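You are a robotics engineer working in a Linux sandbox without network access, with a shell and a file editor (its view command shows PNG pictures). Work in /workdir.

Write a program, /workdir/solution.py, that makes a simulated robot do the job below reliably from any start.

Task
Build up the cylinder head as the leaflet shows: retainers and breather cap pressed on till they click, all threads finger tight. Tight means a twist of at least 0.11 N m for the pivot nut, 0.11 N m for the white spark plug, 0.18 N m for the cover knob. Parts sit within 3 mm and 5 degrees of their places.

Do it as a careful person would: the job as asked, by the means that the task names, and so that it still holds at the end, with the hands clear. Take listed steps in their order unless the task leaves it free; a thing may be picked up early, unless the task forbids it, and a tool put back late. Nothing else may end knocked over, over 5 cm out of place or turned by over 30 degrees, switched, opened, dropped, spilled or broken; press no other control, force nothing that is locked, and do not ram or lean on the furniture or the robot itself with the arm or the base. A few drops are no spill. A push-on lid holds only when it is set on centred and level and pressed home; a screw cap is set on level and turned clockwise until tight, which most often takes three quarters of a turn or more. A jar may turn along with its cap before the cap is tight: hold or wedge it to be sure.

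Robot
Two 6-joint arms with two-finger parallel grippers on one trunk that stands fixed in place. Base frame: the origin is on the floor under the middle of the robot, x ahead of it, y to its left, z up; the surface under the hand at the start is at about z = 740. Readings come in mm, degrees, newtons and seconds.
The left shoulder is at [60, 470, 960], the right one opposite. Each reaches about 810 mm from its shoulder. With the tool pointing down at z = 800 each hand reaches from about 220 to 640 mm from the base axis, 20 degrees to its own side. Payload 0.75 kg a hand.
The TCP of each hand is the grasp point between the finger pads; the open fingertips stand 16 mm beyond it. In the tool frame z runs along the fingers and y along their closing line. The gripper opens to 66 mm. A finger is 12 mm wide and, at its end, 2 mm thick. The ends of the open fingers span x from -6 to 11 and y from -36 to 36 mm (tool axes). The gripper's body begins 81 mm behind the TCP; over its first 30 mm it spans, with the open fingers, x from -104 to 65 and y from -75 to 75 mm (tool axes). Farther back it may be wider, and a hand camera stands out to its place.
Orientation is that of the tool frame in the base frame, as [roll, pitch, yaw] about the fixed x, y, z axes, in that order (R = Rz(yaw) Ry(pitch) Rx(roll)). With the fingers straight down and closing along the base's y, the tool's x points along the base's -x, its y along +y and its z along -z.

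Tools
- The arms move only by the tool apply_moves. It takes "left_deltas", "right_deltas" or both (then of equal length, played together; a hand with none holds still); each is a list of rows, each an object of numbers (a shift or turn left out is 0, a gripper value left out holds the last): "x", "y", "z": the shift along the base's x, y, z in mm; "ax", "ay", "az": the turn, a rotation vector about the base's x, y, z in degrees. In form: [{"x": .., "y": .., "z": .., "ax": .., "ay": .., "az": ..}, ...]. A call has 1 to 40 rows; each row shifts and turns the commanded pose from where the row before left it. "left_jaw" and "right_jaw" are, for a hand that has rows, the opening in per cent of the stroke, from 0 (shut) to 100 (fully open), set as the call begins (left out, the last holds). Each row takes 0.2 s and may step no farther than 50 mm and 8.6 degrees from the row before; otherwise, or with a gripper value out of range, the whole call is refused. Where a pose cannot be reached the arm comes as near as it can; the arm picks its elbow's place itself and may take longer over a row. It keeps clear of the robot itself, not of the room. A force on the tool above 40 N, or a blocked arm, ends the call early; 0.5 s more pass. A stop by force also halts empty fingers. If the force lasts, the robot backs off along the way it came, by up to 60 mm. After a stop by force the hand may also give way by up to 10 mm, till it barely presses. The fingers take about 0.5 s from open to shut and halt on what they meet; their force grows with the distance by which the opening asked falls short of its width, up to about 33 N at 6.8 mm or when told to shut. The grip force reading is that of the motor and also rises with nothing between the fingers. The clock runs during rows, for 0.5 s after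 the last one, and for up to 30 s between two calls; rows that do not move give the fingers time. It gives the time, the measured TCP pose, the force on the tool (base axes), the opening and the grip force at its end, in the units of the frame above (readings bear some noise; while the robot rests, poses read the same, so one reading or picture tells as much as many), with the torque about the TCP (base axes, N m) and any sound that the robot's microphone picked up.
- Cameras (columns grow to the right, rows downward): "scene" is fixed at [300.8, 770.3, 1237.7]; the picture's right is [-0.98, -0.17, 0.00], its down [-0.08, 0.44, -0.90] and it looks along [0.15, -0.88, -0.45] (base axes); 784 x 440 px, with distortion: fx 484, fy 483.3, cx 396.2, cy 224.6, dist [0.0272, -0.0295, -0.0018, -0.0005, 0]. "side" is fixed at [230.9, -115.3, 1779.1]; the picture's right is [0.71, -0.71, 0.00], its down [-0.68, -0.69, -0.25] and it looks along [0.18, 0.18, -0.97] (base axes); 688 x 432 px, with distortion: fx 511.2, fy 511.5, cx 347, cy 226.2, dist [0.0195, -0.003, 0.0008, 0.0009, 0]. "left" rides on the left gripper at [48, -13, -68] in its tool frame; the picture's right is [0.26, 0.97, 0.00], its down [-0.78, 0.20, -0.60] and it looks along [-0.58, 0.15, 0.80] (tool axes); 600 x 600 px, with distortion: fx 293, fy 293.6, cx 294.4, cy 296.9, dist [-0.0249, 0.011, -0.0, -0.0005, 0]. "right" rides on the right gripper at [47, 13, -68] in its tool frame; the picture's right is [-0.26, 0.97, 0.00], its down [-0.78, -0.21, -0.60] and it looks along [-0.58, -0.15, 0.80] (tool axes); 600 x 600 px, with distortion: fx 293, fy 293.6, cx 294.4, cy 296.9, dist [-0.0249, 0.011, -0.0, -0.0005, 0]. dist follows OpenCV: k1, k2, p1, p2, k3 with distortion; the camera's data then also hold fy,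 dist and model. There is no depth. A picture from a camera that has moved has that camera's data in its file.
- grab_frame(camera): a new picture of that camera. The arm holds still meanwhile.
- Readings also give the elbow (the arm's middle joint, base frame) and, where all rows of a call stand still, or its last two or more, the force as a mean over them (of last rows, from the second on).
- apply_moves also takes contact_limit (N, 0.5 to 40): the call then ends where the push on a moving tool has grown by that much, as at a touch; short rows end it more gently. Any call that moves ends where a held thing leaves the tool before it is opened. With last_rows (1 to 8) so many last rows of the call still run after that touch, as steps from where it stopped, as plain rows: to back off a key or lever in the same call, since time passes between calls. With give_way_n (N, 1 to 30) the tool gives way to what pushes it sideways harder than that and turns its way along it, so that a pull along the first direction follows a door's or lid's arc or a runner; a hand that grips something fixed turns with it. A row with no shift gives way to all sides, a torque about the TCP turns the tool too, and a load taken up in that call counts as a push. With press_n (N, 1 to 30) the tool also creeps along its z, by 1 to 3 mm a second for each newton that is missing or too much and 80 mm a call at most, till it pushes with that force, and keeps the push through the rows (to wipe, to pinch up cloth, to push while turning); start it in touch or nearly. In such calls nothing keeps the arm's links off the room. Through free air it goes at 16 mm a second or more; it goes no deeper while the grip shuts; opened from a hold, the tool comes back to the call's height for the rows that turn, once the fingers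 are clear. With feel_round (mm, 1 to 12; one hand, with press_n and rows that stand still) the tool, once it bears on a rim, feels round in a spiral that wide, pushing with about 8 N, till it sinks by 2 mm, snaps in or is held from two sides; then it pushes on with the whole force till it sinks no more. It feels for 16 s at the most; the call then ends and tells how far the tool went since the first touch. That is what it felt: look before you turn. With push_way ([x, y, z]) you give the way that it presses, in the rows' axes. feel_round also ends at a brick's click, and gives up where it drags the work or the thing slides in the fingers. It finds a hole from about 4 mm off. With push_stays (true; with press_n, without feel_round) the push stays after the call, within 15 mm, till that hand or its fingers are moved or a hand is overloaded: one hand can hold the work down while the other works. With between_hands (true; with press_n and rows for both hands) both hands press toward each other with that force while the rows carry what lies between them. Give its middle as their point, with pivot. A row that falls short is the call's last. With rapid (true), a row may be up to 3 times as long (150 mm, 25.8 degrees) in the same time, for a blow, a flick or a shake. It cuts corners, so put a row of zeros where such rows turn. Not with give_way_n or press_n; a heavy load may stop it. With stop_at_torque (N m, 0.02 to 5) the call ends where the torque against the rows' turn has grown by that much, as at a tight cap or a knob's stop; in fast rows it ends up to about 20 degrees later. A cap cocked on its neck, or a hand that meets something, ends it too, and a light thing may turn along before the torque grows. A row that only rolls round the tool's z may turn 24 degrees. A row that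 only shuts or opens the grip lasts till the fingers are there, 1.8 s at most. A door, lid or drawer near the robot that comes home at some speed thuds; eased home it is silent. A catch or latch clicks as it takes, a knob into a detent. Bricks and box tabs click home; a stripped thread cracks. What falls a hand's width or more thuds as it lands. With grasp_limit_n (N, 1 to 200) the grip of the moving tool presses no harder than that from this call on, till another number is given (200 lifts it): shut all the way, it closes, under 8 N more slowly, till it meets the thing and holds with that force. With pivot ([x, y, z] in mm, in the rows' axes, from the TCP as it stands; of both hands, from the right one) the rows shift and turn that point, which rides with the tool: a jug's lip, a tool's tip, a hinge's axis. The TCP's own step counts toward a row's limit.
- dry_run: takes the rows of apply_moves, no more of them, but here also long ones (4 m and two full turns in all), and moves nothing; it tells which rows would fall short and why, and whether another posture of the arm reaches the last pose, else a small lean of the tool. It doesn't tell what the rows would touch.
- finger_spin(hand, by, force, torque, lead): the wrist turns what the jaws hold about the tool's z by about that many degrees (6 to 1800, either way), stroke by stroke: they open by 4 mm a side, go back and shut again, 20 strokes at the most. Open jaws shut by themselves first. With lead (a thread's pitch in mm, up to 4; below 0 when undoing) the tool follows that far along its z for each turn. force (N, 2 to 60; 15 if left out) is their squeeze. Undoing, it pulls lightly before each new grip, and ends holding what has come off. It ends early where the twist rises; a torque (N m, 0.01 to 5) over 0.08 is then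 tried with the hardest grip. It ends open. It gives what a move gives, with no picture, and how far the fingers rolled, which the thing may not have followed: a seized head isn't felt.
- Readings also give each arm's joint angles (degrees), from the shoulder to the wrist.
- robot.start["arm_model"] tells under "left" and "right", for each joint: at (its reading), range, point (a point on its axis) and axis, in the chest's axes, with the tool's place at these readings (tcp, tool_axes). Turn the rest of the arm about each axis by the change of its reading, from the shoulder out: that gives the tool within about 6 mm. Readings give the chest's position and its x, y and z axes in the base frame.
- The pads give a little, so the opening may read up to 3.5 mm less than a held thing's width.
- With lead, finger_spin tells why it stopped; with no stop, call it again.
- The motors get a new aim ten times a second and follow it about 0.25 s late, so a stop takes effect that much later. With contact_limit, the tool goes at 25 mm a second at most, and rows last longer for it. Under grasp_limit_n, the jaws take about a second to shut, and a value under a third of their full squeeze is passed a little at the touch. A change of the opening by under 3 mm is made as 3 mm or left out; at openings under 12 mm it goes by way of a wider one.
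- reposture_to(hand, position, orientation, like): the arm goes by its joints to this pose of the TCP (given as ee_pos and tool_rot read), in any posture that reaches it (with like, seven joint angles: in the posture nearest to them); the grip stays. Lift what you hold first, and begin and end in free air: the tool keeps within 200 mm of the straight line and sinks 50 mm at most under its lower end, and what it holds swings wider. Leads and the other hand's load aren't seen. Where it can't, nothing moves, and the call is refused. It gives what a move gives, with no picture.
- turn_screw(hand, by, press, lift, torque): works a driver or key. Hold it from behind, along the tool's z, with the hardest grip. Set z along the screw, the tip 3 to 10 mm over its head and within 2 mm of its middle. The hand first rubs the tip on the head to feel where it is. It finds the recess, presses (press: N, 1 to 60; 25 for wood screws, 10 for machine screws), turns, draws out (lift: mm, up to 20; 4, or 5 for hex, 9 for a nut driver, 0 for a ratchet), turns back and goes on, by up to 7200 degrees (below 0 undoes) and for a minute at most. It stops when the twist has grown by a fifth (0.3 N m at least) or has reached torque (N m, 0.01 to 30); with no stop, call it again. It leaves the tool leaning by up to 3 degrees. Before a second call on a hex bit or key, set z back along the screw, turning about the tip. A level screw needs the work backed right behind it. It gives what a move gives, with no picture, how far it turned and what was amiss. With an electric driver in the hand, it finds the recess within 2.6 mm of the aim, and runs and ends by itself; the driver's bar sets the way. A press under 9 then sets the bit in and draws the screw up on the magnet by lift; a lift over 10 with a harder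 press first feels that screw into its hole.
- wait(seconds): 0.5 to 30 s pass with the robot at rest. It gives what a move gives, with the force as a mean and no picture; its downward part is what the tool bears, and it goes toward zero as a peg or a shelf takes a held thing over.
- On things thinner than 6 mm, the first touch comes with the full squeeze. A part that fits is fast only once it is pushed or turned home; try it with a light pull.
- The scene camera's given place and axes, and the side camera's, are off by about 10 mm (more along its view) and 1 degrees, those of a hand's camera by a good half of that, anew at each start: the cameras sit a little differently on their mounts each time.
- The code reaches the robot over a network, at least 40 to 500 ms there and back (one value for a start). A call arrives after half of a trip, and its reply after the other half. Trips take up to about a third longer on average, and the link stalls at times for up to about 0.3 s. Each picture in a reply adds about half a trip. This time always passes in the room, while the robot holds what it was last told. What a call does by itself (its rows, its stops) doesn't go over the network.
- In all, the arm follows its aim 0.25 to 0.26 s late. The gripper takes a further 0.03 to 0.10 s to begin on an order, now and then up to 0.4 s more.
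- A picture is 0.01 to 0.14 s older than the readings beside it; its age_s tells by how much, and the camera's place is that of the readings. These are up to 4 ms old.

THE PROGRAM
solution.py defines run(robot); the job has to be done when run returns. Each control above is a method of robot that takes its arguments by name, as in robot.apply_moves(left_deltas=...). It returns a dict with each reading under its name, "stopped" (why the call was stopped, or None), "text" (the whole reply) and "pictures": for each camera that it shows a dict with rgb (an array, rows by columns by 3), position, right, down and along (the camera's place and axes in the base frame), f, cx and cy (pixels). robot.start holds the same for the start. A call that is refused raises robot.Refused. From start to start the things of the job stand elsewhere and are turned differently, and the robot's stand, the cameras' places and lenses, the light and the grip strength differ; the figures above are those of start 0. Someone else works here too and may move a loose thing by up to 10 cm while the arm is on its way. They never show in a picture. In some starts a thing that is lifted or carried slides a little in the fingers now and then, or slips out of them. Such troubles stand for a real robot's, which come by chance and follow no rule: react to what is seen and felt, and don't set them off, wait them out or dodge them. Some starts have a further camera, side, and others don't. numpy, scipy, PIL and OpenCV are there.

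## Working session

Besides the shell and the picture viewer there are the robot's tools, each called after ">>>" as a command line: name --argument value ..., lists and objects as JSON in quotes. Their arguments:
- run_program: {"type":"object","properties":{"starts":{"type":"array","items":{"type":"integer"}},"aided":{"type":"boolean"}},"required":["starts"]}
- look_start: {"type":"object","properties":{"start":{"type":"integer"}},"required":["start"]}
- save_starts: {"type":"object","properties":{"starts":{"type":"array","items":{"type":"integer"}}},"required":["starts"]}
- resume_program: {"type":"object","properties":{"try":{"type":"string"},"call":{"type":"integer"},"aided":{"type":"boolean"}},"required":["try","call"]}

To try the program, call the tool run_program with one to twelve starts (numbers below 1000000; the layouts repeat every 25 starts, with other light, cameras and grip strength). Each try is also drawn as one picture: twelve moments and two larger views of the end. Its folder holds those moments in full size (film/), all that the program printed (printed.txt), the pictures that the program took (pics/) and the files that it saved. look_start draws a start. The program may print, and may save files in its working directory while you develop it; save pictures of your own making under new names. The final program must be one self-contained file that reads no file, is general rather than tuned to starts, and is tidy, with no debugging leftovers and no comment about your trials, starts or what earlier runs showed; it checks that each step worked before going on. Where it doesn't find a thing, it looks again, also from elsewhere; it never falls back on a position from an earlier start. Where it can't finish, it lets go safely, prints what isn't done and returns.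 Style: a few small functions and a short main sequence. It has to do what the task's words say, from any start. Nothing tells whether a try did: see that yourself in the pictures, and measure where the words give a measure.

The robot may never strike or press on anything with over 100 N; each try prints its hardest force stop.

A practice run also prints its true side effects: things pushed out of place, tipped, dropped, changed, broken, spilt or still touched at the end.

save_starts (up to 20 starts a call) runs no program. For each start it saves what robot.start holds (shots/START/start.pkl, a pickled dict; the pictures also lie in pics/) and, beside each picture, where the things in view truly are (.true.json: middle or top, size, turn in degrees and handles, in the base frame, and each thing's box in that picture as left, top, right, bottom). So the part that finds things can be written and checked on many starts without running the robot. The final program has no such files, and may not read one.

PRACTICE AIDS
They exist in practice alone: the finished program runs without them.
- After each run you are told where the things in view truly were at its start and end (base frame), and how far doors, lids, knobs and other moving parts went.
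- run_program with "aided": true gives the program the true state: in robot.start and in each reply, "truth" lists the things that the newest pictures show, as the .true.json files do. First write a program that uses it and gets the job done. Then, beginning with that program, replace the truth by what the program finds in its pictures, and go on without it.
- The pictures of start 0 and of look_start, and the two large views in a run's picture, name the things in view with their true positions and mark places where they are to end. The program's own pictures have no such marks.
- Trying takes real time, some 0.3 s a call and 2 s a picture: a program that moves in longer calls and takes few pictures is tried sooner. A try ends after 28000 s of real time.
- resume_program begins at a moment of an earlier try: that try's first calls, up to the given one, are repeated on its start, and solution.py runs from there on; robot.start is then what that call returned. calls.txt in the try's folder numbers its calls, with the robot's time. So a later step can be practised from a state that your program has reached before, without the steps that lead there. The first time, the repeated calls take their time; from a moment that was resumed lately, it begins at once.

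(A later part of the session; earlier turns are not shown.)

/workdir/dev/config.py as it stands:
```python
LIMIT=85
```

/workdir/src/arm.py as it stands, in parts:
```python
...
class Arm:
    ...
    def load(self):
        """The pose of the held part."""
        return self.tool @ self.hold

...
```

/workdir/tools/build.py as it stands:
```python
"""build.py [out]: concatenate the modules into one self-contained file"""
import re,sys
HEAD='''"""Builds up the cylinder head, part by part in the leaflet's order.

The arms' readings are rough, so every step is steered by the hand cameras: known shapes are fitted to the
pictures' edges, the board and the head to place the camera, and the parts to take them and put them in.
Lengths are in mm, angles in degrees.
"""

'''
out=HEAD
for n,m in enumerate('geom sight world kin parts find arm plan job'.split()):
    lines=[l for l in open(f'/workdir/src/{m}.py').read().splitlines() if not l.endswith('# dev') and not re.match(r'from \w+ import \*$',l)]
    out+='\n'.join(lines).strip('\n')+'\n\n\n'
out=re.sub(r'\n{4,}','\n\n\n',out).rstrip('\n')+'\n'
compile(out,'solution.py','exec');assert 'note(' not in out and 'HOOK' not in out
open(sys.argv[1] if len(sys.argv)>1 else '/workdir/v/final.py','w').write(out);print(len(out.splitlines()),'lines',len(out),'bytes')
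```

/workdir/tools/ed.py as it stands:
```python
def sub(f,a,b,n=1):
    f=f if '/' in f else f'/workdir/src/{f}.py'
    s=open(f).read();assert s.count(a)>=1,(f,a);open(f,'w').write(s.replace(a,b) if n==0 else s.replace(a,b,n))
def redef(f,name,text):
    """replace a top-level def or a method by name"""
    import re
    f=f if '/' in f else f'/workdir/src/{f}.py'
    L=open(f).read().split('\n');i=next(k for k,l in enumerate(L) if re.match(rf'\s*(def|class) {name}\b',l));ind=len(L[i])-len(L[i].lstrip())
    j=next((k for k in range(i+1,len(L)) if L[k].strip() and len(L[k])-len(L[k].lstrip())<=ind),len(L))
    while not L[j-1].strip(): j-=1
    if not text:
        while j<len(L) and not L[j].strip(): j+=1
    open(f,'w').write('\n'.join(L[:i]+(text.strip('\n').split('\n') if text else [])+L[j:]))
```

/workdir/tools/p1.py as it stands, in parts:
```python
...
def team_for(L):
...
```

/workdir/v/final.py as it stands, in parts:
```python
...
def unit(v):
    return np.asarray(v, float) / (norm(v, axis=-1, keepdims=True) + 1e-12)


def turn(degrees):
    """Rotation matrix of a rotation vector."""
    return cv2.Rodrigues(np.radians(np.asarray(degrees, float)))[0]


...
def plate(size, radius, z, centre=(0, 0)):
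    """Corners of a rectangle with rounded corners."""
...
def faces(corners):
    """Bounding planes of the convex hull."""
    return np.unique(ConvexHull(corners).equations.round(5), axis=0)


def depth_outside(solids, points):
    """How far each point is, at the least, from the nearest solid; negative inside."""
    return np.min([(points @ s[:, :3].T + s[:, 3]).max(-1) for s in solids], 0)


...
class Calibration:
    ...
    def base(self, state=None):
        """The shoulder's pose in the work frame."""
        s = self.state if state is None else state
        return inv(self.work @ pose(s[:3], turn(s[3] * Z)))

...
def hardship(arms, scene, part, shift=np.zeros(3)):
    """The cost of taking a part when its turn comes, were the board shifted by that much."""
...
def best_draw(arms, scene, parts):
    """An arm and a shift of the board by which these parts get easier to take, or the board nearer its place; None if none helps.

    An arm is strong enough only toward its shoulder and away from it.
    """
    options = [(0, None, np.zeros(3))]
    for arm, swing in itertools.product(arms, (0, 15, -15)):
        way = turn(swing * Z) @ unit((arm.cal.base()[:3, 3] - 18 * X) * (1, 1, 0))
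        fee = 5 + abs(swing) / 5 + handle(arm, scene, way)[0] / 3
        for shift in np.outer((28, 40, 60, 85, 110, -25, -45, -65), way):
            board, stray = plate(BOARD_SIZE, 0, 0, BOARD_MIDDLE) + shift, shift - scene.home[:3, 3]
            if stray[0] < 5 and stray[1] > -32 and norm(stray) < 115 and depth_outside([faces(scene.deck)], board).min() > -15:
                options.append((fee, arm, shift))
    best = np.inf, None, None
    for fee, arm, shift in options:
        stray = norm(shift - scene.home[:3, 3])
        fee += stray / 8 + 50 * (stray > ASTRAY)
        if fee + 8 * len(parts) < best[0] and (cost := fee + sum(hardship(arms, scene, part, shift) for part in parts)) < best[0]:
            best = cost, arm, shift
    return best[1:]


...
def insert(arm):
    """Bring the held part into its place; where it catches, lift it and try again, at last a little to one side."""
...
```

```bash
cd /workdir && cat tools/h1.py; cat tools/maps.py | head -30; (export OMP_NUM_THREADS=1 OPENBLAS_NUM_THREADS=1; timeout 280 python3 tools/h1.py 4 0 8 1 > v/pa.txt 2>&1 & timeout 280 python3 tools/h1.py 22 15 6 2 > v/pb.txt 2>&1; wait); cat v/pa.txt v/pb.txt
```

```text
"""h1.py L..: hardship of each part, and the draws chosen"""
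import sys; sys.path[:0]=['/workdir/tools']
from p1 import *
for L in map(int,sys.argv[1:]):
    arms,S,H=team_for(L);t0=time.time()
    c={n:hardship(arms,S,p) for n,p in enumerate(S.parts) if p.pose is not None and not p.perched};hard=[n for n in c if c[n]>AWKWARD/2]*(max(c.values())>AWKWARD);t1=time.time()
    o=f"{L} {H[:2]} "+' '.join(f'{n}:{v:.0f}' for n,v in c.items() if v>25)
    if hard:
        a,sh=best_draw(arms,S,[S.parts[n] for n in hard])
        if a:
            k,t,wd,_=handle(a,S,sh)
            o+=f" -> {a.side[0]} {sh[:2].round()} "+' '.join(f'{n}:{v:.0f}' for n in c if (v:=hardship(arms,S,S.parts[n],sh))>25 or n in hard)+f' hold {k:.0f} q {a.joints(t).round()} skew {abs(90-angle(t[:3,1],sh)):.0f}'
    print(o,f'{t1-t0:.0f}s {time.time()-t1:.0f}s',flush=True)
"""maps.py L:n ... top view of layouts with the part marked"""
import sys; sys.path[:0]=['/workdir/tools']
from p1 import *
COL={BLUE:(200,80,0),YELLOW:(0,200,230),CORK:(60,130,190),RED:(0,0,200),BLACK:(0,0,0),WHITE:(255,255,255),STEEL:(130,130,130)}
def tile(arms,S,part,H,label,sc=1.0,half=130,c=None):
    c=part.middle()[:2] if c is None else c;n=int(2*half*sc);im=np.full((n,n,3),215,np.uint8)
    px=lambda p:np.int32(np.c_[n/2-(p[:,1]-c[1])*sc,n/2-(p[:,0]-c[0])*sc])
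    def poly(p,col): cv2.fillConvexPoly(im,cv2.convexHull(px(p)),col,cv2.LINE_AA)
    for k,b in enumerate(S.fixtures.bodies): poly(b,(150,190,140) if k==0 else (int(200-b[:,2].max()),)*3)
    poly(TUB,(200,150,150));poly(S.stand,(235,235,255))
    for q in S.parts:
        if q.pose is not None:
            for b,t in zip(q.bodies(),q.kind.tints): poly(b,COL[t])
    for a in arms:
        s=a.cal.base()[:3,3];d=unit((s-np.r_[c,0])[:2]);cv2.line(im,tuple(px((c+d*half*.7)[None])[0]),tuple(px((c+d*half*.95)[None])[0]),(255,0,255),2);cv2.putText(im,f'{norm(s[:2]-c):.0f}',tuple(px((c+d*half*.7)[None])[0]),0,.45,(255,0,255))
    cv2.circle(im,(n//2,n//2),int((part.kind.size/2+6)*sc),(0,0,255));cv2.putText(im,f'{label} {part.middle().round()}',(3,14),0,.45,(0,0,255));cv2.rectangle(im,(0,0),(n-1,n-1),(0,0,0))
    return im
if __name__=='__main__':
    ims=[]
    for a in sys.argv[1:]:
        L,n=map(int,a.split(':'));arms,S,H=team_for(L)
        for p in S.parts[:n]: p.pose=p.goal
        ims.append(tile(arms,S,S.parts[n],H,a+' '+S.parts[n].kind.name.split()[-1],1.25))
    cols=6;ims+=[ims[0]*0]*(-len(ims)%cols);cv2.imwrite('/workdir/v/a.png',np.vstack([np.hstack(ims[k:k+cols]) for k in range(0,len(ims),cols)]))
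4 [ 505. -150.] 3:200 4s 3s
0 [505.   0.] 3:200 -> l [-28.  28.] 3:27 hold 19 q [-57.  58.  38.  45.  72. -81.] skew 60 2s 9s
8 [455. -50.] 3:200 -> l [-17.  22.] 3:18 hold 20 q [-63.  59.  36.  44.  73. -80.] skew 60 2s 7s
1 [ 455. -150.] 7:200 -> r [-32. -24.] 7:24 hold 4 q [36. 35. 70.  0. 76. 88.] skew 90 2s 5s
22 [ 455. -150.] 7:200 -> r [-26. -11.] 7:22 hold 4 q [ 36.  35.  69.   0.  76. -76.] skew 90 3s 4s
15 [455. -50.] 13:200 14:39 -> r [-14. -24.] 13:50 14:35 hold 5 q [ 50.  48.  48. -18.  82.  82.] skew 90 2s 12s
6 [ 455. -150.] 3:200 -> r [-32. -24.] 3:12 hold 4 q [36. 35. 70.  0. 76. 88.] skew 90 2s 4s
2 [ 455. -200.] 14:200 -> r [-33. -22.] 14:8 hold 4 q [31. 29. 79.  0. 72. 88.] skew 90 2s 4s
```

```bash
cd /workdir && python3 tools/maps.py 4:3 0:3 8:3 15:13 22:7 1:7 && ls shots/4/pics && python3 - <<'E'
import json
t=json.load(open('/workdir/shots/4/pics/000_scene.true.json'))
t=t['things'] if isinstance(t,dict) else t
for x in t:
    if 'retainer' in x['name'] or 'rod' in x['name'] or 'head' in x['name'] or 'leaf' in x['name']: print(x)
E
```

```text
000_left.json
000_left.png
000_left.true.json
000_right.json
000_right.png
000_right.true.json
000_scene.json
000_scene.png
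000_scene.true.json
000_side.json
000_side.png
000_side.true.json
{'name': 'push rod', 'centre': [585.0, 0.0, 797.0], 'size': [7.0, 7.0, 94.0], 'yaw': -90.0, 'tilt': 0, 'foot_top_z': [750.0, 844.0], 'box': [307, 279, 312, 314]}
{'name': 'push rod', 'centre': [585.0, 50.0, 797.0], 'size': [7.0, 7.0, 94.0], 'yaw': -90.0, 'tilt': 0, 'foot_top_z': [750.0, 844.0], 'box': [312, 290, 318, 327]}
{'name': 'spring retainer', 'centre': [380.0, -147.0, 754.0], 'size': [21.0, 20.0, 7.0], 'yaw': 97.0, 'tilt': 0, 'foot_top_z': [750.0, 757.0], 'box': [391, 276, 400, 283]}
{'name': 'spring retainer', 'centre': [615.0, 12.0, 754.0], 'size': [21.0, 20.0, 7.0], 'yaw': 79.0, 'tilt': 0, 'foot_top_z': [750.0, 757.0], 'box': [289, 327, 301, 337]}
{'name': 'cylinder head', 'centre': [505.0, -150.0, 824.0], 'size': [164.0, 160.0, 148.0], 'yaw': -90.0, 'tilt': 0, 'foot_top_z': [750.0, 898.0], 'box': [291, 216, 386, 309]}
```

View /workdir/v/a.png

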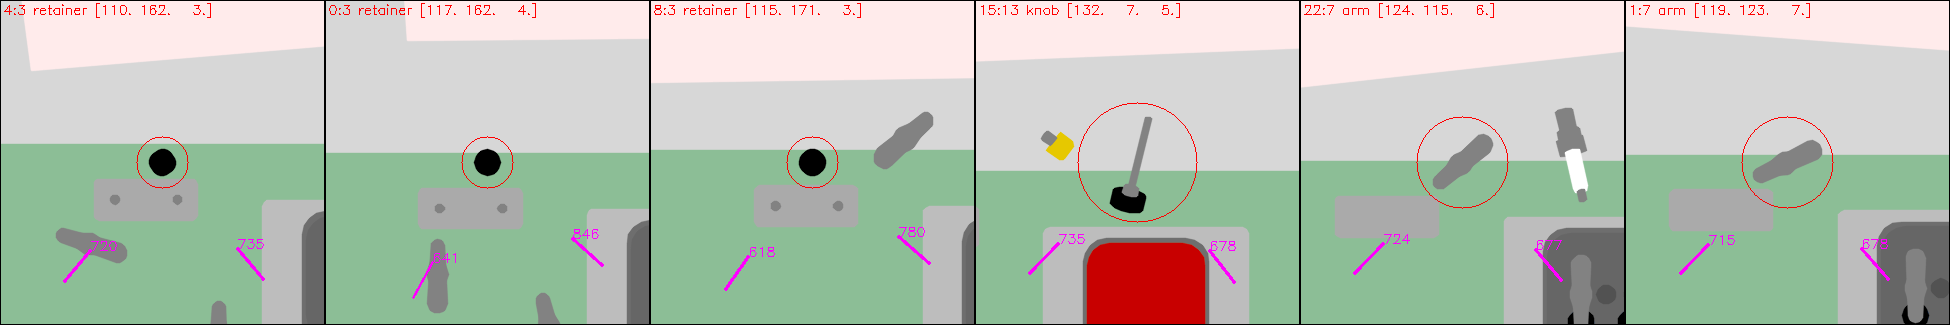

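```bash
cd /workdir && cat > /tmp/t.py <<'E'
import sys; sys.path[:0]=['/workdir/tools']
from p1 import *
arms,S,H=team_for(4);p=S.parts[3];a=arms[1]
for swing in (0,-8,-15,-25):
    way=turn(swing*Z)@unit((a.cal.base()[:3,3]-18*X)*(1,1,0))
    print(swing,way.round(2),[(t,round(hardship(arms,S,p,way*t)),round(depth_outside([faces(S.deck)],plate(BOARD_SIZE,0,0,BOARD_MIDDLE)+way*t).min())) for t in (85,110,125,140,160)])
E
python3 /tmp/t.py; grep -h "room\|drawn" runs/02[67]_*/log.txt | cut -c1-150; grep -h " draw " runs/027_*/log.txt | cut -c1-170 | head -20
```

```text
0 [-0.82 -0.57  0.  ] [(85, 200, 50), (110, 200, 30), (125, 200, 18), (140, 20, 5), (160, 17, -11)]
-8 [-0.89 -0.45  0.  ] [(85, 200, 44), (110, 200, 22), (125, 200, 9), (140, 20, -5), (160, 18, -23)]
-15 [-0.94 -0.34  0.  ] [(85, 200, 40), (110, 200, 17), (125, 200, 3), (140, 45, -11), (160, 20, -30)]
-25 [-0.99 -0.17  0.  ] [(85, 200, 37), (110, 200, 12), (125, 200, -3), (140, 200, -18), (160, 20, -37)]
24   room [4, 4, 4, 200, 11, 4, 3, 4, 24, 3, 3, 3, 4] left [-27.8  28.8   0. ]
41   drawn [-28.1  22.4  -0.1] 1.92
24   room [4, 4, 13, 7, 6, 200, 4, 3, 8, 3, 3, 3, 6] right [-31.7 -24.4   0. ]
38   drawn [-28.8 -21.6   0. ] -0.99
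24   room [4, 4, 9, 21, 8, 200, 4, 4, 12, 4, 3, 4, 8] right [-31.6 -24.5   0. ]
38   drawn [-28.5 -21.4  -0. ] -1.28
24   room [4, 4, 5, 5, 4, 4, 3, 3, 41, 5, 18, 4, 200] left [-28.5  28.1   0. ]
39   drawn [-25.5  24.9  -0. ] 1.45
24   room [13, 4, 4, 200, 10, 19, 4, 4, 4, 3, 3, 4, 9] right [-31.7 -24.4   0. ]
38   drawn [-29.  -20.9   0. ] -1.8
1202   room [200] None [0. 0. 0.]
24   room [5, 4, 200, 23, 11, 4, 3, 4, 5, 4, 3, 5, 23] right [-31.5 -24.7   0. ]
38   drawn [-29.3 -21.1   0. ] -3.08
24   room [3, 5, 5, 4, 5, 3, 3, 3, 40, 5, 3, 200, 24] left [-28.4  28.2   0. ]
41   drawn [-26.   26.5  -0. ] 1.52
1049   room [200] right [-33.6 -21.8   0. ]
1064   drawn [-29.  -22.2   0. ] -1.89
33   draw [ 11.3 -27.  136.8] roll 84.3 F [22.4, 17.0, -3.4] T [-0.2, 0.11, -0.12] gap 7.4   [-7.8 -6.4  0.2]
34   draw [-10.5 -42.3 137. ] roll 84.3 F [19.5, 14.6, -3.5] T [-0.02, -0.08, 0.05] gap 7.4   [-29.7 -21.7   0.4]
34   draw [  7.6  30.3 139.3] roll -88.9 F [17.5, -17.0, -3.4] T [0.35, 0.26, 0.06] gap 7.5   [-11.1  10.7  -0. ]
35   draw [ -7.7  44.8 139.4] roll -88.8 F [16.9, -16.9, -4.7] T [0.34, 0.25, 0.12] gap 7.5   [-26.3  25.3   0.1]
33   draw [  7.8 -27.7 138.4] roll 90.7 F [19.5, 15.4, -4.9] T [-0.18, 0.17, -0.06] gap 7.4   [-10.2  -7.7   0.2]
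34   draw [-11.6 -41.3 138.6] roll 90.6 F [16.0, 11.6, -2.1] T [-0.11, 0.05, -0.06] gap 7.3   [-29.6 -21.3   0.4]
33   draw [  9.6 -26.5 139.8] roll 89.4 F [23.3, 16.9, -4.8] T [-0.19, 0.18, -0.05] gap 7.5   [-8.6 -6.6  0.1]
34   draw [-12.5 -42.1 139.9] roll 89.3 F [17.9, 15.1, -3.9] T [0.11, -0.1, -0.08] gap 7.2   [-30.7 -22.2   0.2]
36   draw [ 10.4  28.3 138.3] roll -86.7 F [17.3, -17.3, 0.3] T [0.24, -0.04, 0.05] gap 7.5   [-8.   8.3  0.5]
37   draw [ -8.6  47.  138.2] roll -86.6 F [16.8, -15.5, 0.7] T [0.05, 0.01, 0.03] gap 7.3   [-27.   27.    0.5]
1058   draw [ 10.  -29.  136.5] roll -91.4 F [27.3, 22.7, -4.7] T [-0.16, 0.3, 0.13] gap 7.5   [-8.5 -8.2 -0.3]
1059   draw [ -7.8 -43.3 136.4] roll -95.4 F [25.6, 20.6, -5.2] T [-0.14, -0.05, -0.09] gap 7.5   [-26.3 -22.5  -0.3]
1060   draw [-10.9 -45.6 136.4] roll -95.6 F [22.5, 17.6, -5.8] T [0.32, -0.09, 0.06] gap 7.5   [-29.4 -24.9  -0.3]
```

View /workdir/shots/4/pics/000_side.png

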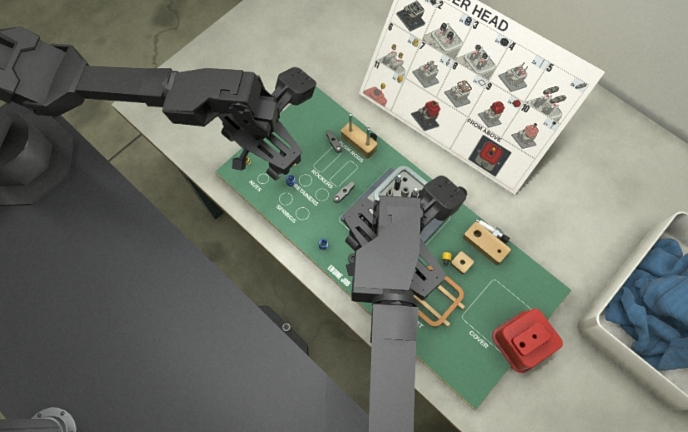

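```bash
cd /workdir && python3 - <<'E'
import sys; sys.path.insert(0,'tools')
from ed import *
sub('plan','itertools.product(arms, (0, 15, -15)):','itertools.product(arms, (0, 12, -10)):')
sub('plan','np.outer((28, 40, 60, 85, 110, -25, -45, -65), way)','np.outer((28, 40, 60, 85, 110, 145, -25, -45, -70, -110), way)')
sub('plan','stray[1] > -32 and norm(stray) < 115','stray[1] > min(-32, stray[0] / 2) and norm(stray) < 160')
sub('plan','depth_outside([faces(scene.deck)], board).min() > -15','depth_outside([faces(scene.deck)], board).min() > -20')
E
echo "LIMIT=115" > dev/config.py
(export OMP_NUM_THREADS=1 OPENBLAS_NUM_THREADS=1; timeout 280 python3 tools/h1.py 4 0 8  > v/pa.txt 2>&1 & timeout 280 python3 tools/h1.py 22 15 1 > v/pb.txt 2>&1; wait); cat v/pa.txt v/pb.txt; export OMP_NUM_THREADS=1; timeout 300 python3 tools/stub.py 29 0 | tail -n 3;  grep "room\|drawn\|SETBACK" /tmp/stub/x_start29/log.txt | cut -c1-150 | head -20
```

```text
4 [ 505. -150.] 3:200 -> r [-132.  -60.] 3:20 hold 4 q [ 33.  45.  51.   0.  84. -81.] skew 90 3s 6s
0 [505.   0.] 3:200 -> l [-28.  28.] 3:27 hold 19 q [-57.  58.  38.  45.  72. -81.] skew 60 2s 9s
8 [455. -50.] 3:200 -> l [-17.  22.] 3:18 hold 20 q [-63.  59.  36.  44.  73. -80.] skew 60 2s 8s
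22 [ 455. -150.] 7:200 -> r [-35. -19.] 7:22 hold 4 q [ 36.  35.  69.  -0.  76. -81.] skew 90 3s 4s
15 [455. -50.] 13:200 14:39 -> r [-15. -24.] 13:53 14:34 hold 5 q [ 50.  49.  46. -18.  83.  84.] skew 90 2s 12s
1 [ 455. -150.] 7:200 -> r [-32. -24.] 7:24 hold 4 q [36. 35. 70.  0. 76. 88.] skew 90 2s 4s
not done []
783 END t=1363 real=139 not done: []
24   room [4, 5, 11, 200, 20, 20, 3, 4, 22, 4, 3, 6, 16] right [-131.8  -60.5    0. ]
41   drawn [-131.7  -60.6    0. ] 0.0
60   room [3] None [0. 0. 0.]
83   room [17] None [0. 0. 0.]
105   room [6] None [0. 0. 0.]
131   room [] None [0. 0. 0.]
140   room [19] None [0. 0. 0.]
166   room [] right [97.1 51.8 -0. ]
183   drawn [97.1 51.7  0. ] 0.0
```

>>> run_program --starts '[125,129,133,140,141,144,145,147,148,149]' --aided true

```text
start 125: the program ran to its end; ended at 3322 s after 1815 calls; force stops 0; side effects: none; picture: runs/028_start125/film.png
truly, at the start (base frame, mm): valve spring middle [377.0, 51.0, 761.0], turned 42.0 degrees; push rod middle [585.0, 150.0, 797.0], turned -90.0 degrees; rocker arm middle [531.0, 201.0, 757.0], turned 89.0 degrees; valve spring middle [347.0, -70.0, 761.0], turned -115.0 degrees; push rod middle [585.0, 200.0, 797.0], turned -90.0 degrees; rocker arm middle [489.0, 112.0, 757.0], turned 104.0 degrees; cork gasket middle [430.0, -165.0, 760.0], turned -90.0 degrees; rocker cover middle [414.0, -323.0, 783.0], turned -71.0 degrees; spring retainer middle [525.0, 166.0, 754.0], turned 105.0 degrees; pivot nut middle [433.0, 325.0, 757.0], turned 11.0 degrees; spring retainer middle [622.0, 161.0, 754.0], turned 93.0 degrees; pivot nut middle [336.0, 242.0, 757.0], turned -148.0 degrees; white spark plug middle [636.0, -130.0, 761.0], turned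 70.0 degrees; cover knob middle [545.0, -220.0, 759.0], turned -65.0 degrees; breather cap middle [625.0, -234.0, 759.0], turned -119.0 degrees; cylinder head middle [505.0, 0.0, 824.0], turned -90.0 degrees
truly, at the end (base frame, mm): valve spring middle [470.0, 46.0, 857.0], turned 75.0 degrees; push rod middle [517.0, 47.0, 835.0], turned -112.0 degrees; rocker arm middle [495.0, 46.0, 885.0], turned -87.0 degrees; valve spring middle [472.0, 6.0, 857.0], turned -20.0 degrees; push rod middle [518.0, 7.0, 835.0], turned 119.0 degrees; rocker arm middle [497.0, 6.0, 885.0], turned -86.0 degrees; cork gasket middle [493.0, 26.0, 850.0], turned -88.0 degrees; rocker cover middle [493.0, 26.0, 885.0], turned -87.0 degrees; spring retainer middle [471.0, 46.0, 872.0], turned 119.0 degrees; pivot nut middle [493.0, 46.0, 895.0], turned -91.0 degrees; spring retainer middle [472.0, 6.0, 872.0], turned 90.0 degrees; white spark plug middle [421.0, 24.0, 870.0], turned 47.0 degrees; cover knob middle [493.0, 26.0, 898.0], turned 173.0 degrees; breather cap middle [521.0, 28.0, 921.0], turned -145.0 degrees; cylinder head middle [475.0, 26.0, 824.0], turned -88.0 degrees; engine job board middle [446.0, 23.0, 760.0], turned -88.0 degrees
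late

start 129: the program ran to its end; ended at 1278 s after 420 calls; force stops 0; side effects: none; picture: runs/028_start129/film.png
truly, at the start (base frame, mm): valve spring middle [359.0, -83.0, 761.0], turned -116.0 degrees; push rod middle [585.0, 0.0, 797.0], turned -90.0 degrees; rocker arm middle [549.0, 68.0, 757.0], turned 162.0 degrees; valve spring middle [415.0, 68.0, 761.0], turned -159.0 degrees; push rod middle [585.0, 50.0, 797.0], turned -90.0 degrees; rocker arm middle [475.0, -33.0, 757.0], turned 89.0 degrees; cork gasket middle [430.0, -315.0, 760.0], turned -90.0 degrees; rocker cover middle [482.0, -499.0, 783.0], turned 75.0 degrees; spring retainer middle [380.0, -147.0, 754.0], turned 97.0 degrees; pivot nut middle [384.0, 175.0, 757.0], turned -26.0 degrees; spring retainer middle [615.0, 12.0, 754.0], turned 79.0 degrees; pivot nut middle [451.0, 100.0, 757.0], turned -114.0 degrees; white spark plug middle [618.0, -317.0, 761.0], turned -173.0 degrees; cover knob middle [612.0, -217.0, 762.0], turned -36.0 degrees; breather cap middle [507.0, -287.0, 760.0], turned -57.0 degrees; cylinder head middle [505.0, -150.0, 824.0], turned -90.0 degrees
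truly, at the end (base frame, mm): valve spring middle [481.0, -143.0, 857.0], turned -145.0 degrees; push rod middle [568.0, -15.0, 797.0], turned -91.0 degrees; rocker arm middle [534.0, 54.0, 757.0], turned 161.0 degrees; valve spring middle [480.0, -184.0, 857.0], turned 140.0 degrees; push rod middle [569.0, 35.0, 797.0], turned -91.0 degrees; rocker arm middle [457.0, -45.0, 757.0], turned 88.0 degrees; cork gasket middle [406.0, -326.0, 760.0], turned -91.0 degrees; rocker cover middle [454.0, -511.0, 783.0], turned 73.0 degrees; spring retainer middle [481.0, -144.0, 872.0], turned 86.0 degrees; pivot nut middle [371.0, 165.0, 757.0], turned -28.0 degrees; spring retainer middle [598.0, -3.0, 754.0], turned 78.0 degrees; pivot nut middle [436.0, 88.0, 757.0], turned -116.0 degrees; white spark plug middle [594.0, -332.0, 761.0], turned -175.0 degrees; cover knob middle [606.0, -222.0, 754.0], turned -84.0 degrees; breather cap middle [483.0, -300.0, 760.0], turned -59.0 degrees; cylinder head middle [484.0, -164.0, 824.0], turned -92.0 degrees
not done ['retainer', 'rod', 'rod', 'arm', 'arm', 'nut', 'nut', 'plug', 'gasket', 'cover', 'knob', 'cap']

start 133: the program ran to its end; ended at 2372 s after 1430 calls; force stops 0; side effects: none; picture: runs/028_start133/film.png
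truly, at the start (base frame, mm): valve spring middle [295.0, 100.0, 761.0], turned 135.0 degrees; push rod middle [535.0, 100.0, 797.0], turned -90.0 degrees; rocker arm middle [589.0, 47.0, 754.0], turned 45.0 degrees; valve spring middle [388.0, 86.0, 761.0], turned 115.0 degrees; push rod middle [535.0, 150.0, 797.0], turned -90.0 degrees; rocker arm middle [397.0, 134.0, 757.0], turned 92.0 degrees; cork gasket middle [380.0, -215.0, 760.0], turned -90.0 degrees; rocker cover middle [420.0, -395.0, 783.0], turned -25.0 degrees; spring retainer middle [342.0, -105.0, 754.0], turned 134.0 degrees; pivot nut middle [333.0, 296.0, 757.0], turned 54.0 degrees; spring retainer middle [570.0, 120.0, 754.0], turned -110.0 degrees; pivot nut middle [362.0, 189.0, 757.0], turned 89.0 degrees; white spark plug middle [498.0, -193.0, 763.0], turned -10.0 degrees; cover knob middle [569.0, -275.0, 753.0], turned 166.0 degrees; breather cap middle [603.0, -135.0, 749.0], turned 155.0 degrees; cylinder head middle [455.0, -50.0, 824.0], turned -90.0 degrees
truly, at the end (base frame, mm): valve spring middle [422.0, -45.0, 857.0], turned 152.0 degrees; push rod middle [465.0, -3.0, 835.0], turned -109.0 degrees; rocker arm middle [443.0, -4.0, 885.0], turned -87.0 degrees; valve spring middle [419.0, -6.0, 857.0], turned -15.0 degrees; push rod middle [468.0, -43.0, 835.0], turned -63.0 degrees; rocker arm middle [446.0, -44.0, 885.0], turned -89.0 degrees; cork gasket middle [442.0, -24.0, 850.0], turned -86.0 degrees; rocker cover middle [442.0, -25.0, 885.0], turned -86.0 degrees; spring retainer middle [419.0, -6.0, 872.0], turned 165.0 degrees; pivot nut middle [441.0, -4.0, 895.0], turned 99.0 degrees; spring retainer middle [422.0, -46.0, 872.0], turned 8.0 degrees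; white spark plug middle [371.0, -29.0, 870.0], turned -146.0 degrees; cover knob middle [442.0, -24.0, 898.0], turned -108.0 degrees; breather cap middle [470.0, -23.0, 920.0], turned 163.0 degrees; blue t-shirt middle [676.0, -567.0, 790.0], its own corners (two of the hem, then the upper outer ends) [[719.0, -468.0, 746.0], [700.0, -500.0, 745.0], [636.0, -470.0, 774.0], [651.0, -470.0, 748.0]], the middle of its top edge [655.0, -625.0, 822.0], 12% lying open
not done []

start 140: the program ran to its end; ended at 716 s after 391 calls; force stops 0; side effects: none; picture: runs/028_start140/film.png
truly, at the start (base frame, mm): valve spring middle [318.0, 44.0, 761.0], turned 153.0 degrees; push rod middle [535.0, 100.0, 797.0], turned -90.0 degrees; rocker arm middle [412.0, 144.0, 757.0], turned 0.0 degrees; valve spring middle [307.0, -30.0, 761.0], turned 28.0 degrees; push rod middle [535.0, 150.0, 797.0], turned -90.0 degrees; rocker arm middle [585.0, 148.0, 756.0], turned 107.0 degrees; cork gasket middle [380.0, -215.0, 760.0], turned -90.0 degrees; rocker cover middle [529.0, -374.0, 783.0], turned -64.0 degrees; spring retainer middle [354.0, 162.0, 754.0], turned 37.0 degrees; pivot nut middle [336.0, 220.0, 757.0], turned 111.0 degrees; spring retainer middle [423.0, 59.0, 754.0], turned -59.0 degrees; pivot nut middle [530.0, 266.0, 757.0], turned 135.0 degrees; white spark plug middle [453.0, -171.0, 761.0], turned -4.0 degrees; cover knob middle [586.0, -43.0, 755.0], turned 18.0 degrees; breather cap middle [602.0, 21.0, 749.0], turned 55.0 degrees; cylinder head middle [455.0, -50.0, 824.0], turned -90.0 degrees
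truly, at the end (base frame, mm): valve spring middle [272.0, 78.0, 761.0], turned 155.0 degrees; push rod middle [485.0, 143.0, 797.0], turned -88.0 degrees; rocker arm middle [362.0, 181.0, 757.0], turned 2.0 degrees; valve spring middle [265.0, 4.0, 761.0], turned 31.0 degrees; push rod middle [483.0, 193.0, 797.0], turned -88.0 degrees; rocker arm middle [573.0, 169.0, 747.0], turned 80.0 degrees; cork gasket middle [345.0, -179.0, 760.0], turned -88.0 degrees; rocker cover middle [501.0, -333.0, 783.0], turned -62.0 degrees; spring retainer middle [303.0, 197.0, 754.0], turned 39.0 degrees; pivot nut middle [283.0, 254.0, 757.0], turned 113.0 degrees; spring retainer middle [377.0, 97.0, 754.0], turned -57.0 degrees; pivot nut middle [477.0, 306.0, 757.0], turned 137.0 degrees; white spark plug middle [416.0, -132.0, 761.0], turned -3.0 degrees; cover knob middle [549.0, -2.0, 755.0], turned 46.0 degrees; breather cap middle [602.0, 21.0, 749.0], turned 55.0 degrees
not done ['spring', 'spring', 'retainer', 'retainer', 'rod', 'rod', 'arm', 'arm', 'nut', 'nut', 'plug', 'gasket', 'cover', 'knob', 'cap']

start 141: the program ran to its end; ended at 2923 s after 1645 calls; force stops 1, the hardest at 40 N; side effects: none; picture: runs/028_start141/film.png
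truly, at the start (base frame, mm): valve spring middle [317.0, 37.0, 761.0], turned -137.0 degrees; push rod middle [535.0, 100.0, 797.0], turned -90.0 degrees; rocker arm middle [587.0, 133.0, 755.0], turned -55.0 degrees; valve spring middle [310.0, -21.0, 761.0], turned -108.0 degrees; push rod middle [535.0, 150.0, 797.0], turned -90.0 degrees; rocker arm middle [383.0, 161.0, 757.0], turned -2.0 degrees; cork gasket middle [380.0, -215.0, 760.0], turned -90.0 degrees; rocker cover middle [575.0, -334.0, 783.0], turned 179.0 degrees; spring retainer middle [417.0, 105.0, 754.0], turned 83.0 degrees; pivot nut middle [443.0, 262.0, 757.0], turned 133.0 degrees; spring retainer middle [535.0, 63.0, 754.0], turned 172.0 degrees; pivot nut middle [346.0, 307.0, 757.0], turned 66.0 degrees; white spark plug middle [503.0, -240.0, 761.0], turned 162.0 degrees; cover knob middle [589.0, -137.0, 755.0], turned -51.0 degrees; breather cap middle [483.0, -186.0, 759.0], turned -92.0 degrees; cylinder head middle [455.0, -50.0, 824.0], turned -90.0 degrees
truly, at the end (base frame, mm): valve spring middle [436.0, -13.0, 857.0], turned -61.0 degrees; rocker arm middle [459.0, -13.0, 885.0], turned -82.0 degrees; valve spring middle [437.0, -53.0, 857.0], turned -71.0 degrees; push rod middle [483.0, -52.0, 835.0], turned -60.0 degrees; rocker arm middle [461.0, -53.0, 885.0], turned -91.0 degrees; cork gasket middle [458.0, -32.0, 850.0], turned 92.0 degrees; rocker cover middle [458.0, -32.0, 885.0], turned -88.0 degrees; spring retainer middle [436.0, -13.0, 872.0], turned 142.0 degrees; pivot nut middle [459.0, -52.0, 895.0], turned -162.0 degrees; spring retainer middle [437.0, -53.0, 872.0], turned -152.0 degrees; pivot nut middle [458.0, -12.0, 895.0], turned -125.0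 degrees; white spark plug middle [386.0, -34.0, 870.0], turned -163.0 degrees; cover knob middle [458.0, -32.0, 898.0], turned -62.0 degrees; breather cap middle [486.0, -31.0, 920.0], turned -57.0 degrees
not done []

start 144: the program ran to its end; ended at 1683 s after 866 calls; force stops 0; side effects: none; picture: runs/028_start144/film.png
truly, at the start (base frame, mm): valve spring middle [304.0, -128.0, 761.0], turned 136.0 degrees; push rod middle [535.0, -100.0, 797.0], turned -90.0 degrees; rocker arm middle [488.0, -117.0, 757.0], turned 171.0 degrees; valve spring middle [313.0, -244.0, 761.0], turned 44.0 degrees; push rod middle [535.0, -50.0, 797.0], turned -90.0 degrees; rocker arm middle [589.0, -58.0, 751.0], turned -180.0 degrees; cork gasket middle [380.0, -415.0, 760.0], turned -90.0 degrees; rocker cover middle [438.0, -557.0, 783.0], turned 79.0 degrees; spring retainer middle [460.0, -32.0, 754.0], turned 89.0 degrees; pivot nut middle [362.0, 101.0, 757.0], turned -110.0 degrees; spring retainer middle [371.0, -40.0, 754.0], turned -26.0 degrees; pivot nut middle [330.0, 107.0, 757.0], turned 6.0 degrees; white spark plug middle [597.0, -298.0, 750.0], turned 180.0 degrees; cover knob middle [492.0, -380.0, 765.0], turned 76.0 degrees; breather cap middle [571.0, -200.0, 759.0], turned -7.0 degrees; cylinder head middle [455.0, -250.0, 824.0], turned -90.0 degrees
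truly, at the end (base frame, mm): valve spring middle [426.0, -285.0, 857.0], turned 105.0 degrees; push rod middle [472.0, -246.0, 835.0], turned -108.0 degrees; rocker arm middle [450.0, -246.0, 885.0], turned -92.0 degrees; valve spring middle [426.0, -245.0, 857.0], turned -2.0 degrees; push rod middle [472.0, -286.0, 835.0], turned -116.0 degrees; rocker arm middle [450.0, -286.0, 885.0], turned -89.0 degrees; cork gasket middle [448.0, -266.0, 850.0], turned 89.0 degrees; rocker cover middle [448.0, -266.0, 885.0], turned -91.0 degrees; spring retainer middle [426.0, -286.0, 872.0], turned 72.0 degrees; pivot nut middle [448.0, -286.0, 895.0], turned -173.0 degrees; spring retainer middle [426.0, -246.0, 872.0], turned -69.0 degrees; pivot nut middle [448.0, -246.0, 895.0], turned -68.0 degrees; white spark plug middle [376.0, -265.0, 870.0], turned 10.0 degrees; cover knob middle [448.0, -266.0, 898.0], turned -143.0 degrees; breather cap middle [476.0, -267.0, 920.0], turned -42.0 degrees; cylinder head middle [430.0, -266.0, 824.0], turned -91.0 degrees
not done []

start 145: the program ran to its end; ended at 1811 s after 880 calls; force stops 4, the hardest at 40 N; side effects: none; picture: runs/028_start145/film.png
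truly, at the start (base frame, mm): valve spring middle [340.0, -113.0, 761.0], turned 82.0 degrees; push rod middle [535.0, -50.0, 797.0], turned -90.0 degrees; rocker arm middle [306.0, -197.0, 757.0], turned -8.0 degrees; valve spring middle [330.0, 0.0, 761.0], turned -90.0 degrees; push rod middle [535.0, 0.0, 797.0], turned -90.0 degrees; rocker arm middle [348.0, -192.0, 757.0], turned 11.0 degrees; cork gasket middle [380.0, -365.0, 760.0], turned -90.0 degrees; rocker cover middle [393.0, -489.0, 783.0], turned -104.0 degrees; spring retainer middle [470.0, -71.0, 754.0], turned -48.0 degrees; pivot nut middle [537.0, 70.0, 757.0], turned -39.0 degrees; spring retainer middle [417.0, -47.0, 754.0], turned 55.0 degrees; pivot nut middle [446.0, 53.0, 757.0], turned 61.0 degrees; white spark plug middle [611.0, -341.0, 751.0], turned -86.0 degrees; cover knob middle [632.0, -295.0, 749.0], turned -115.0 degrees; breather cap middle [499.0, -336.0, 760.0], turned -156.0 degrees; cylinder head middle [455.0, -200.0, 824.0], turned -90.0 degrees
truly, at the end (base frame, mm): valve spring middle [450.0, -180.0, 857.0], turned 82.0 degrees; push rod middle [496.0, -180.0, 835.0], turned -115.0 degrees; rocker arm middle [474.0, -220.0, 885.0], turned -91.0 degrees; valve spring middle [450.0, -220.0, 857.0], turned -105.0 degrees; push rod middle [497.0, -220.0, 835.0], turned -135.0 degrees; rocker arm middle [474.0, -180.0, 885.0], turned -90.0 degrees; cork gasket middle [472.0, -200.0, 850.0], turned -90.0 degrees; rocker cover middle [392.0, -489.0, 783.0], turned -104.0 degrees; spring retainer middle [450.0, -180.0, 872.0], turned -91.0 degrees; pivot nut middle [472.0, -220.0, 895.0], turned -110.0 degrees; spring retainer middle [450.0, -220.0, 872.0],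 turned 10.0 degrees; pivot nut middle [472.0, -180.0, 895.0], turned 25.0 degrees; white spark plug middle [400.0, -200.0, 870.0], turned 136.0 degrees; cover knob middle [634.0, -296.0, 749.0], turned -157.0 degrees; breather cap middle [499.0, -336.0, 760.0], turned -156.0 degrees; cylinder head middle [454.0, -200.0, 824.0], turned -90.0 degrees
not done ['gasket', 'cover', 'knob', 'cap']

start 147: the program ran to its end; ended at 1649 s after 862 calls; force stops 0; side effects: none; picture: runs/028_start147/film.png
truly, at the start (base frame, mm): valve spring middle [332.0, 19.0, 761.0], turned -11.0 degrees; push rod middle [535.0, 0.0, 797.0], turned -90.0 degrees; rocker arm middle [578.0, -36.0, 757.0], turned -139.0 degrees; valve spring middle [326.0, -105.0, 761.0], turned 77.0 degrees; push rod middle [535.0, 50.0, 797.0], turned -90.0 degrees; rocker arm middle [451.0, 8.0, 757.0], turned -70.0 degrees; cork gasket middle [380.0, -315.0, 760.0], turned -90.0 degrees; rocker cover middle [577.0, -452.0, 783.0], turned -73.0 degrees; spring retainer middle [452.0, 57.0, 754.0], turned -63.0 degrees; pivot nut middle [517.0, 153.0, 757.0], turned 14.0 degrees; spring retainer middle [579.0, 59.0, 754.0], turned 114.0 degrees; pivot nut middle [389.0, 109.0, 757.0], turned -88.0 degrees; white spark plug middle [584.0, -124.0, 756.0], turned 104.0 degrees; cover knob middle [500.0, -353.0, 765.0], turned -65.0 degrees; breather cap middle [602.0, -282.0, 749.0], turned -85.0 degrees; cylinder head middle [455.0, -150.0, 824.0], turned -90.0 degrees
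truly, at the end (base frame, mm): valve spring middle [419.0, -191.0, 857.0], turned -146.0 degrees; push rod middle [466.0, -154.0, 835.0], turned -5.0 degrees; rocker arm middle [443.0, -193.0, 885.0], turned -91.0 degrees; valve spring middle [421.0, -152.0, 857.0], turned 154.0 degrees; push rod middle [465.0, -193.0, 835.0], turned -24.0 degrees; rocker arm middle [445.0, -153.0, 885.0], turned -91.0 degrees; cork gasket middle [442.0, -173.0, 850.0], turned 87.0 degrees; rocker cover middle [442.0, -173.0, 885.0], turned -92.0 degrees; spring retainer middle [421.0, -152.0, 872.0], turned -94.0 degrees; pivot nut middle [443.0, -152.0, 895.0], turned 63.0 degrees; spring retainer middle [419.0, -191.0, 872.0], turned 122.0 degrees; white spark plug middle [370.0, -169.0, 870.0], turned -121.0 degrees; cover knob middle [442.0, -172.0, 898.0], turned 83.0 degrees; breather cap middle [469.0, -174.0, 920.0], turned -36.0 degrees; cylinder head middle [424.0, -172.0, 824.0], turned -93.0 degrees; engine job board middle [394.0, -168.0, 760.0], turned -92.0 degrees
not done []

start 148: the program ran to its end; ended at 2062 s after 1099 calls; force stops 0; side effects: none; picture: runs/028_start148/film.png
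truly, at the start (base frame, mm): valve spring middle [307.0, 124.0, 761.0], turned 26.0 degrees; push rod middle [535.0, 200.0, 797.0], turned -90.0 degrees; rocker arm middle [459.0, 200.0, 757.0], turned -90.0 degrees; valve spring middle [401.0, 259.0, 761.0], turned 112.0 degrees; push rod middle [535.0, 250.0, 797.0], turned -90.0 degrees; rocker arm middle [597.0, 272.0, 749.0], turned -88.0 degrees; cork gasket middle [380.0, -115.0, 760.0], turned -90.0 degrees; rocker cover middle [341.0, -234.0, 783.0], turned 7.0 degrees; spring retainer middle [388.0, 162.0, 754.0], turned -105.0 degrees; pivot nut middle [352.0, 296.0, 757.0], turned -47.0 degrees; spring retainer middle [304.0, 10.0, 754.0], turned 31.0 degrees; pivot nut middle [362.0, 378.0, 757.0], turned -173.0 degrees; white spark plug middle [610.0, -174.0, 750.0], turned -42.0 degrees; cover knob middle [478.0, -85.0, 759.0], turned 82.0 degrees; breather cap middle [574.0, 77.0, 759.0], turned -172.0 degrees; cylinder head middle [455.0, 50.0, 824.0], turned -90.0 degrees
truly, at the end (base frame, mm): valve spring middle [449.0, 31.0, 857.0], turned 38.0 degrees; rocker arm middle [473.0, 70.0, 885.0], turned -88.0 degrees; valve spring middle [449.0, 71.0, 857.0], turned 150.0 degrees; rocker arm middle [473.0, 31.0, 885.0], turned -91.0 degrees; cork gasket middle [472.0, 51.0, 850.0], turned -90.0 degrees; rocker cover middle [472.0, 51.0, 885.0], turned -90.0 degrees; spring retainer middle [450.0, 71.0, 872.0], turned -18.0 degrees; pivot nut middle [472.0, 31.0, 895.0], turned -156.0 degrees; spring retainer middle [450.0, 31.0, 872.0], turned 116.0 degrees; pivot nut middle [472.0, 71.0, 895.0], turned -140.0 degrees; white spark plug middle [400.0, 51.0, 870.0], turned -29.0 degrees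; cover knob middle [472.0, 51.0, 898.0], turned 121.0 degrees; breather cap middle [500.0, 51.0, 920.0], turned 92.0 degrees; blue t-shirt middle [676.0, -466.0, 790.0], its own corners (two of the hem, then the upper outer ends) [[719.0, -367.0, 746.0], [701.0, -399.0, 745.0], [637.0, -369.0, 774.0], [651.0, -369.0, 748.0]], the middle of its top edge [655.0, -525.0, 822.0], 12% lying open; washing basket middle [670.0, -470.0, 785.0], turned 0.0 degrees
not done []

start 149: the program ran to its end; ended at 1593 s after 1014 calls; force stops 2, the hardest at 40 N; side effects: none; picture: runs/028_start149/film.png
truly, at the start (base frame, mm): valve spring middle [327.0, -50.0, 761.0], turned -39.0 degrees; push rod middle [535.0, 0.0, 797.0], turned -90.0 degrees; rocker arm middle [491.0, -25.0, 757.0], turned 44.0 degrees; valve spring middle [609.0, 35.0, 749.0], turned -95.0 degrees; push rod middle [535.0, 50.0, 797.0], turned -90.0 degrees; rocker arm middle [468.0, 52.0, 757.0], turned 69.0 degrees; cork gasket middle [380.0, -315.0, 760.0], turned -90.0 degrees; rocker cover middle [506.0, -466.0, 783.0], turned 75.0 degrees; spring retainer middle [327.0, -130.0, 754.0], turned -116.0 degrees; pivot nut middle [541.0, 155.0, 757.0], turned -5.0 degrees; spring retainer middle [390.0, 50.0, 754.0], turned -90.0 degrees; pivot nut middle [305.0, 235.0, 748.0], turned 1.0 degrees; white spark plug middle [495.0, -260.0, 761.0], turned 88.0 degrees; cover knob middle [621.0, -281.0, 749.0], turned 13.0 degrees; breather cap middle [575.0, -328.0, 759.0], turned -127.0 degrees; cylinder head middle [455.0, -150.0, 824.0], turned -90.0 degrees
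truly, at the end (base frame, mm): valve spring middle [413.0, -156.0, 857.0], turned -92.0 degrees; push rod middle [458.0, -158.0, 835.0], turned -117.0 degrees; rocker arm middle [435.0, -197.0, 885.0], turned -94.0 degrees; valve spring middle [412.0, -196.0, 857.0], turned 176.0 degrees; push rod middle [458.0, -198.0, 835.0], turned -135.0 degrees; rocker arm middle [437.0, -157.0, 885.0], turned -92.0 degrees; cork gasket middle [434.0, -177.0, 850.0], turned -92.0 degrees; rocker cover middle [458.0, -491.0, 783.0], turned 73.0 degrees; spring retainer middle [411.0, -196.0, 872.0], turned -128.0 degrees; pivot nut middle [435.0, -157.0, 895.0], turned -21.0 degrees; spring retainer middle [413.0, -156.0, 872.0], turned -111.0 degrees; pivot nut middle [433.0, -197.0, 895.0], turned -96.0 degrees; white spark plug middle [362.0, -175.0, 870.0], turned 15.0 degrees; cover knob middle [621.0, -281.0, 749.0], turned 13.0 degrees; breather cap middle [532.0, -356.0, 759.0], turned -120.0 degrees; cylinder head middle [416.0, -176.0, 824.0], turned -92.0 degrees
not done ['gasket', 'cover', 'knob', 'cap']
```

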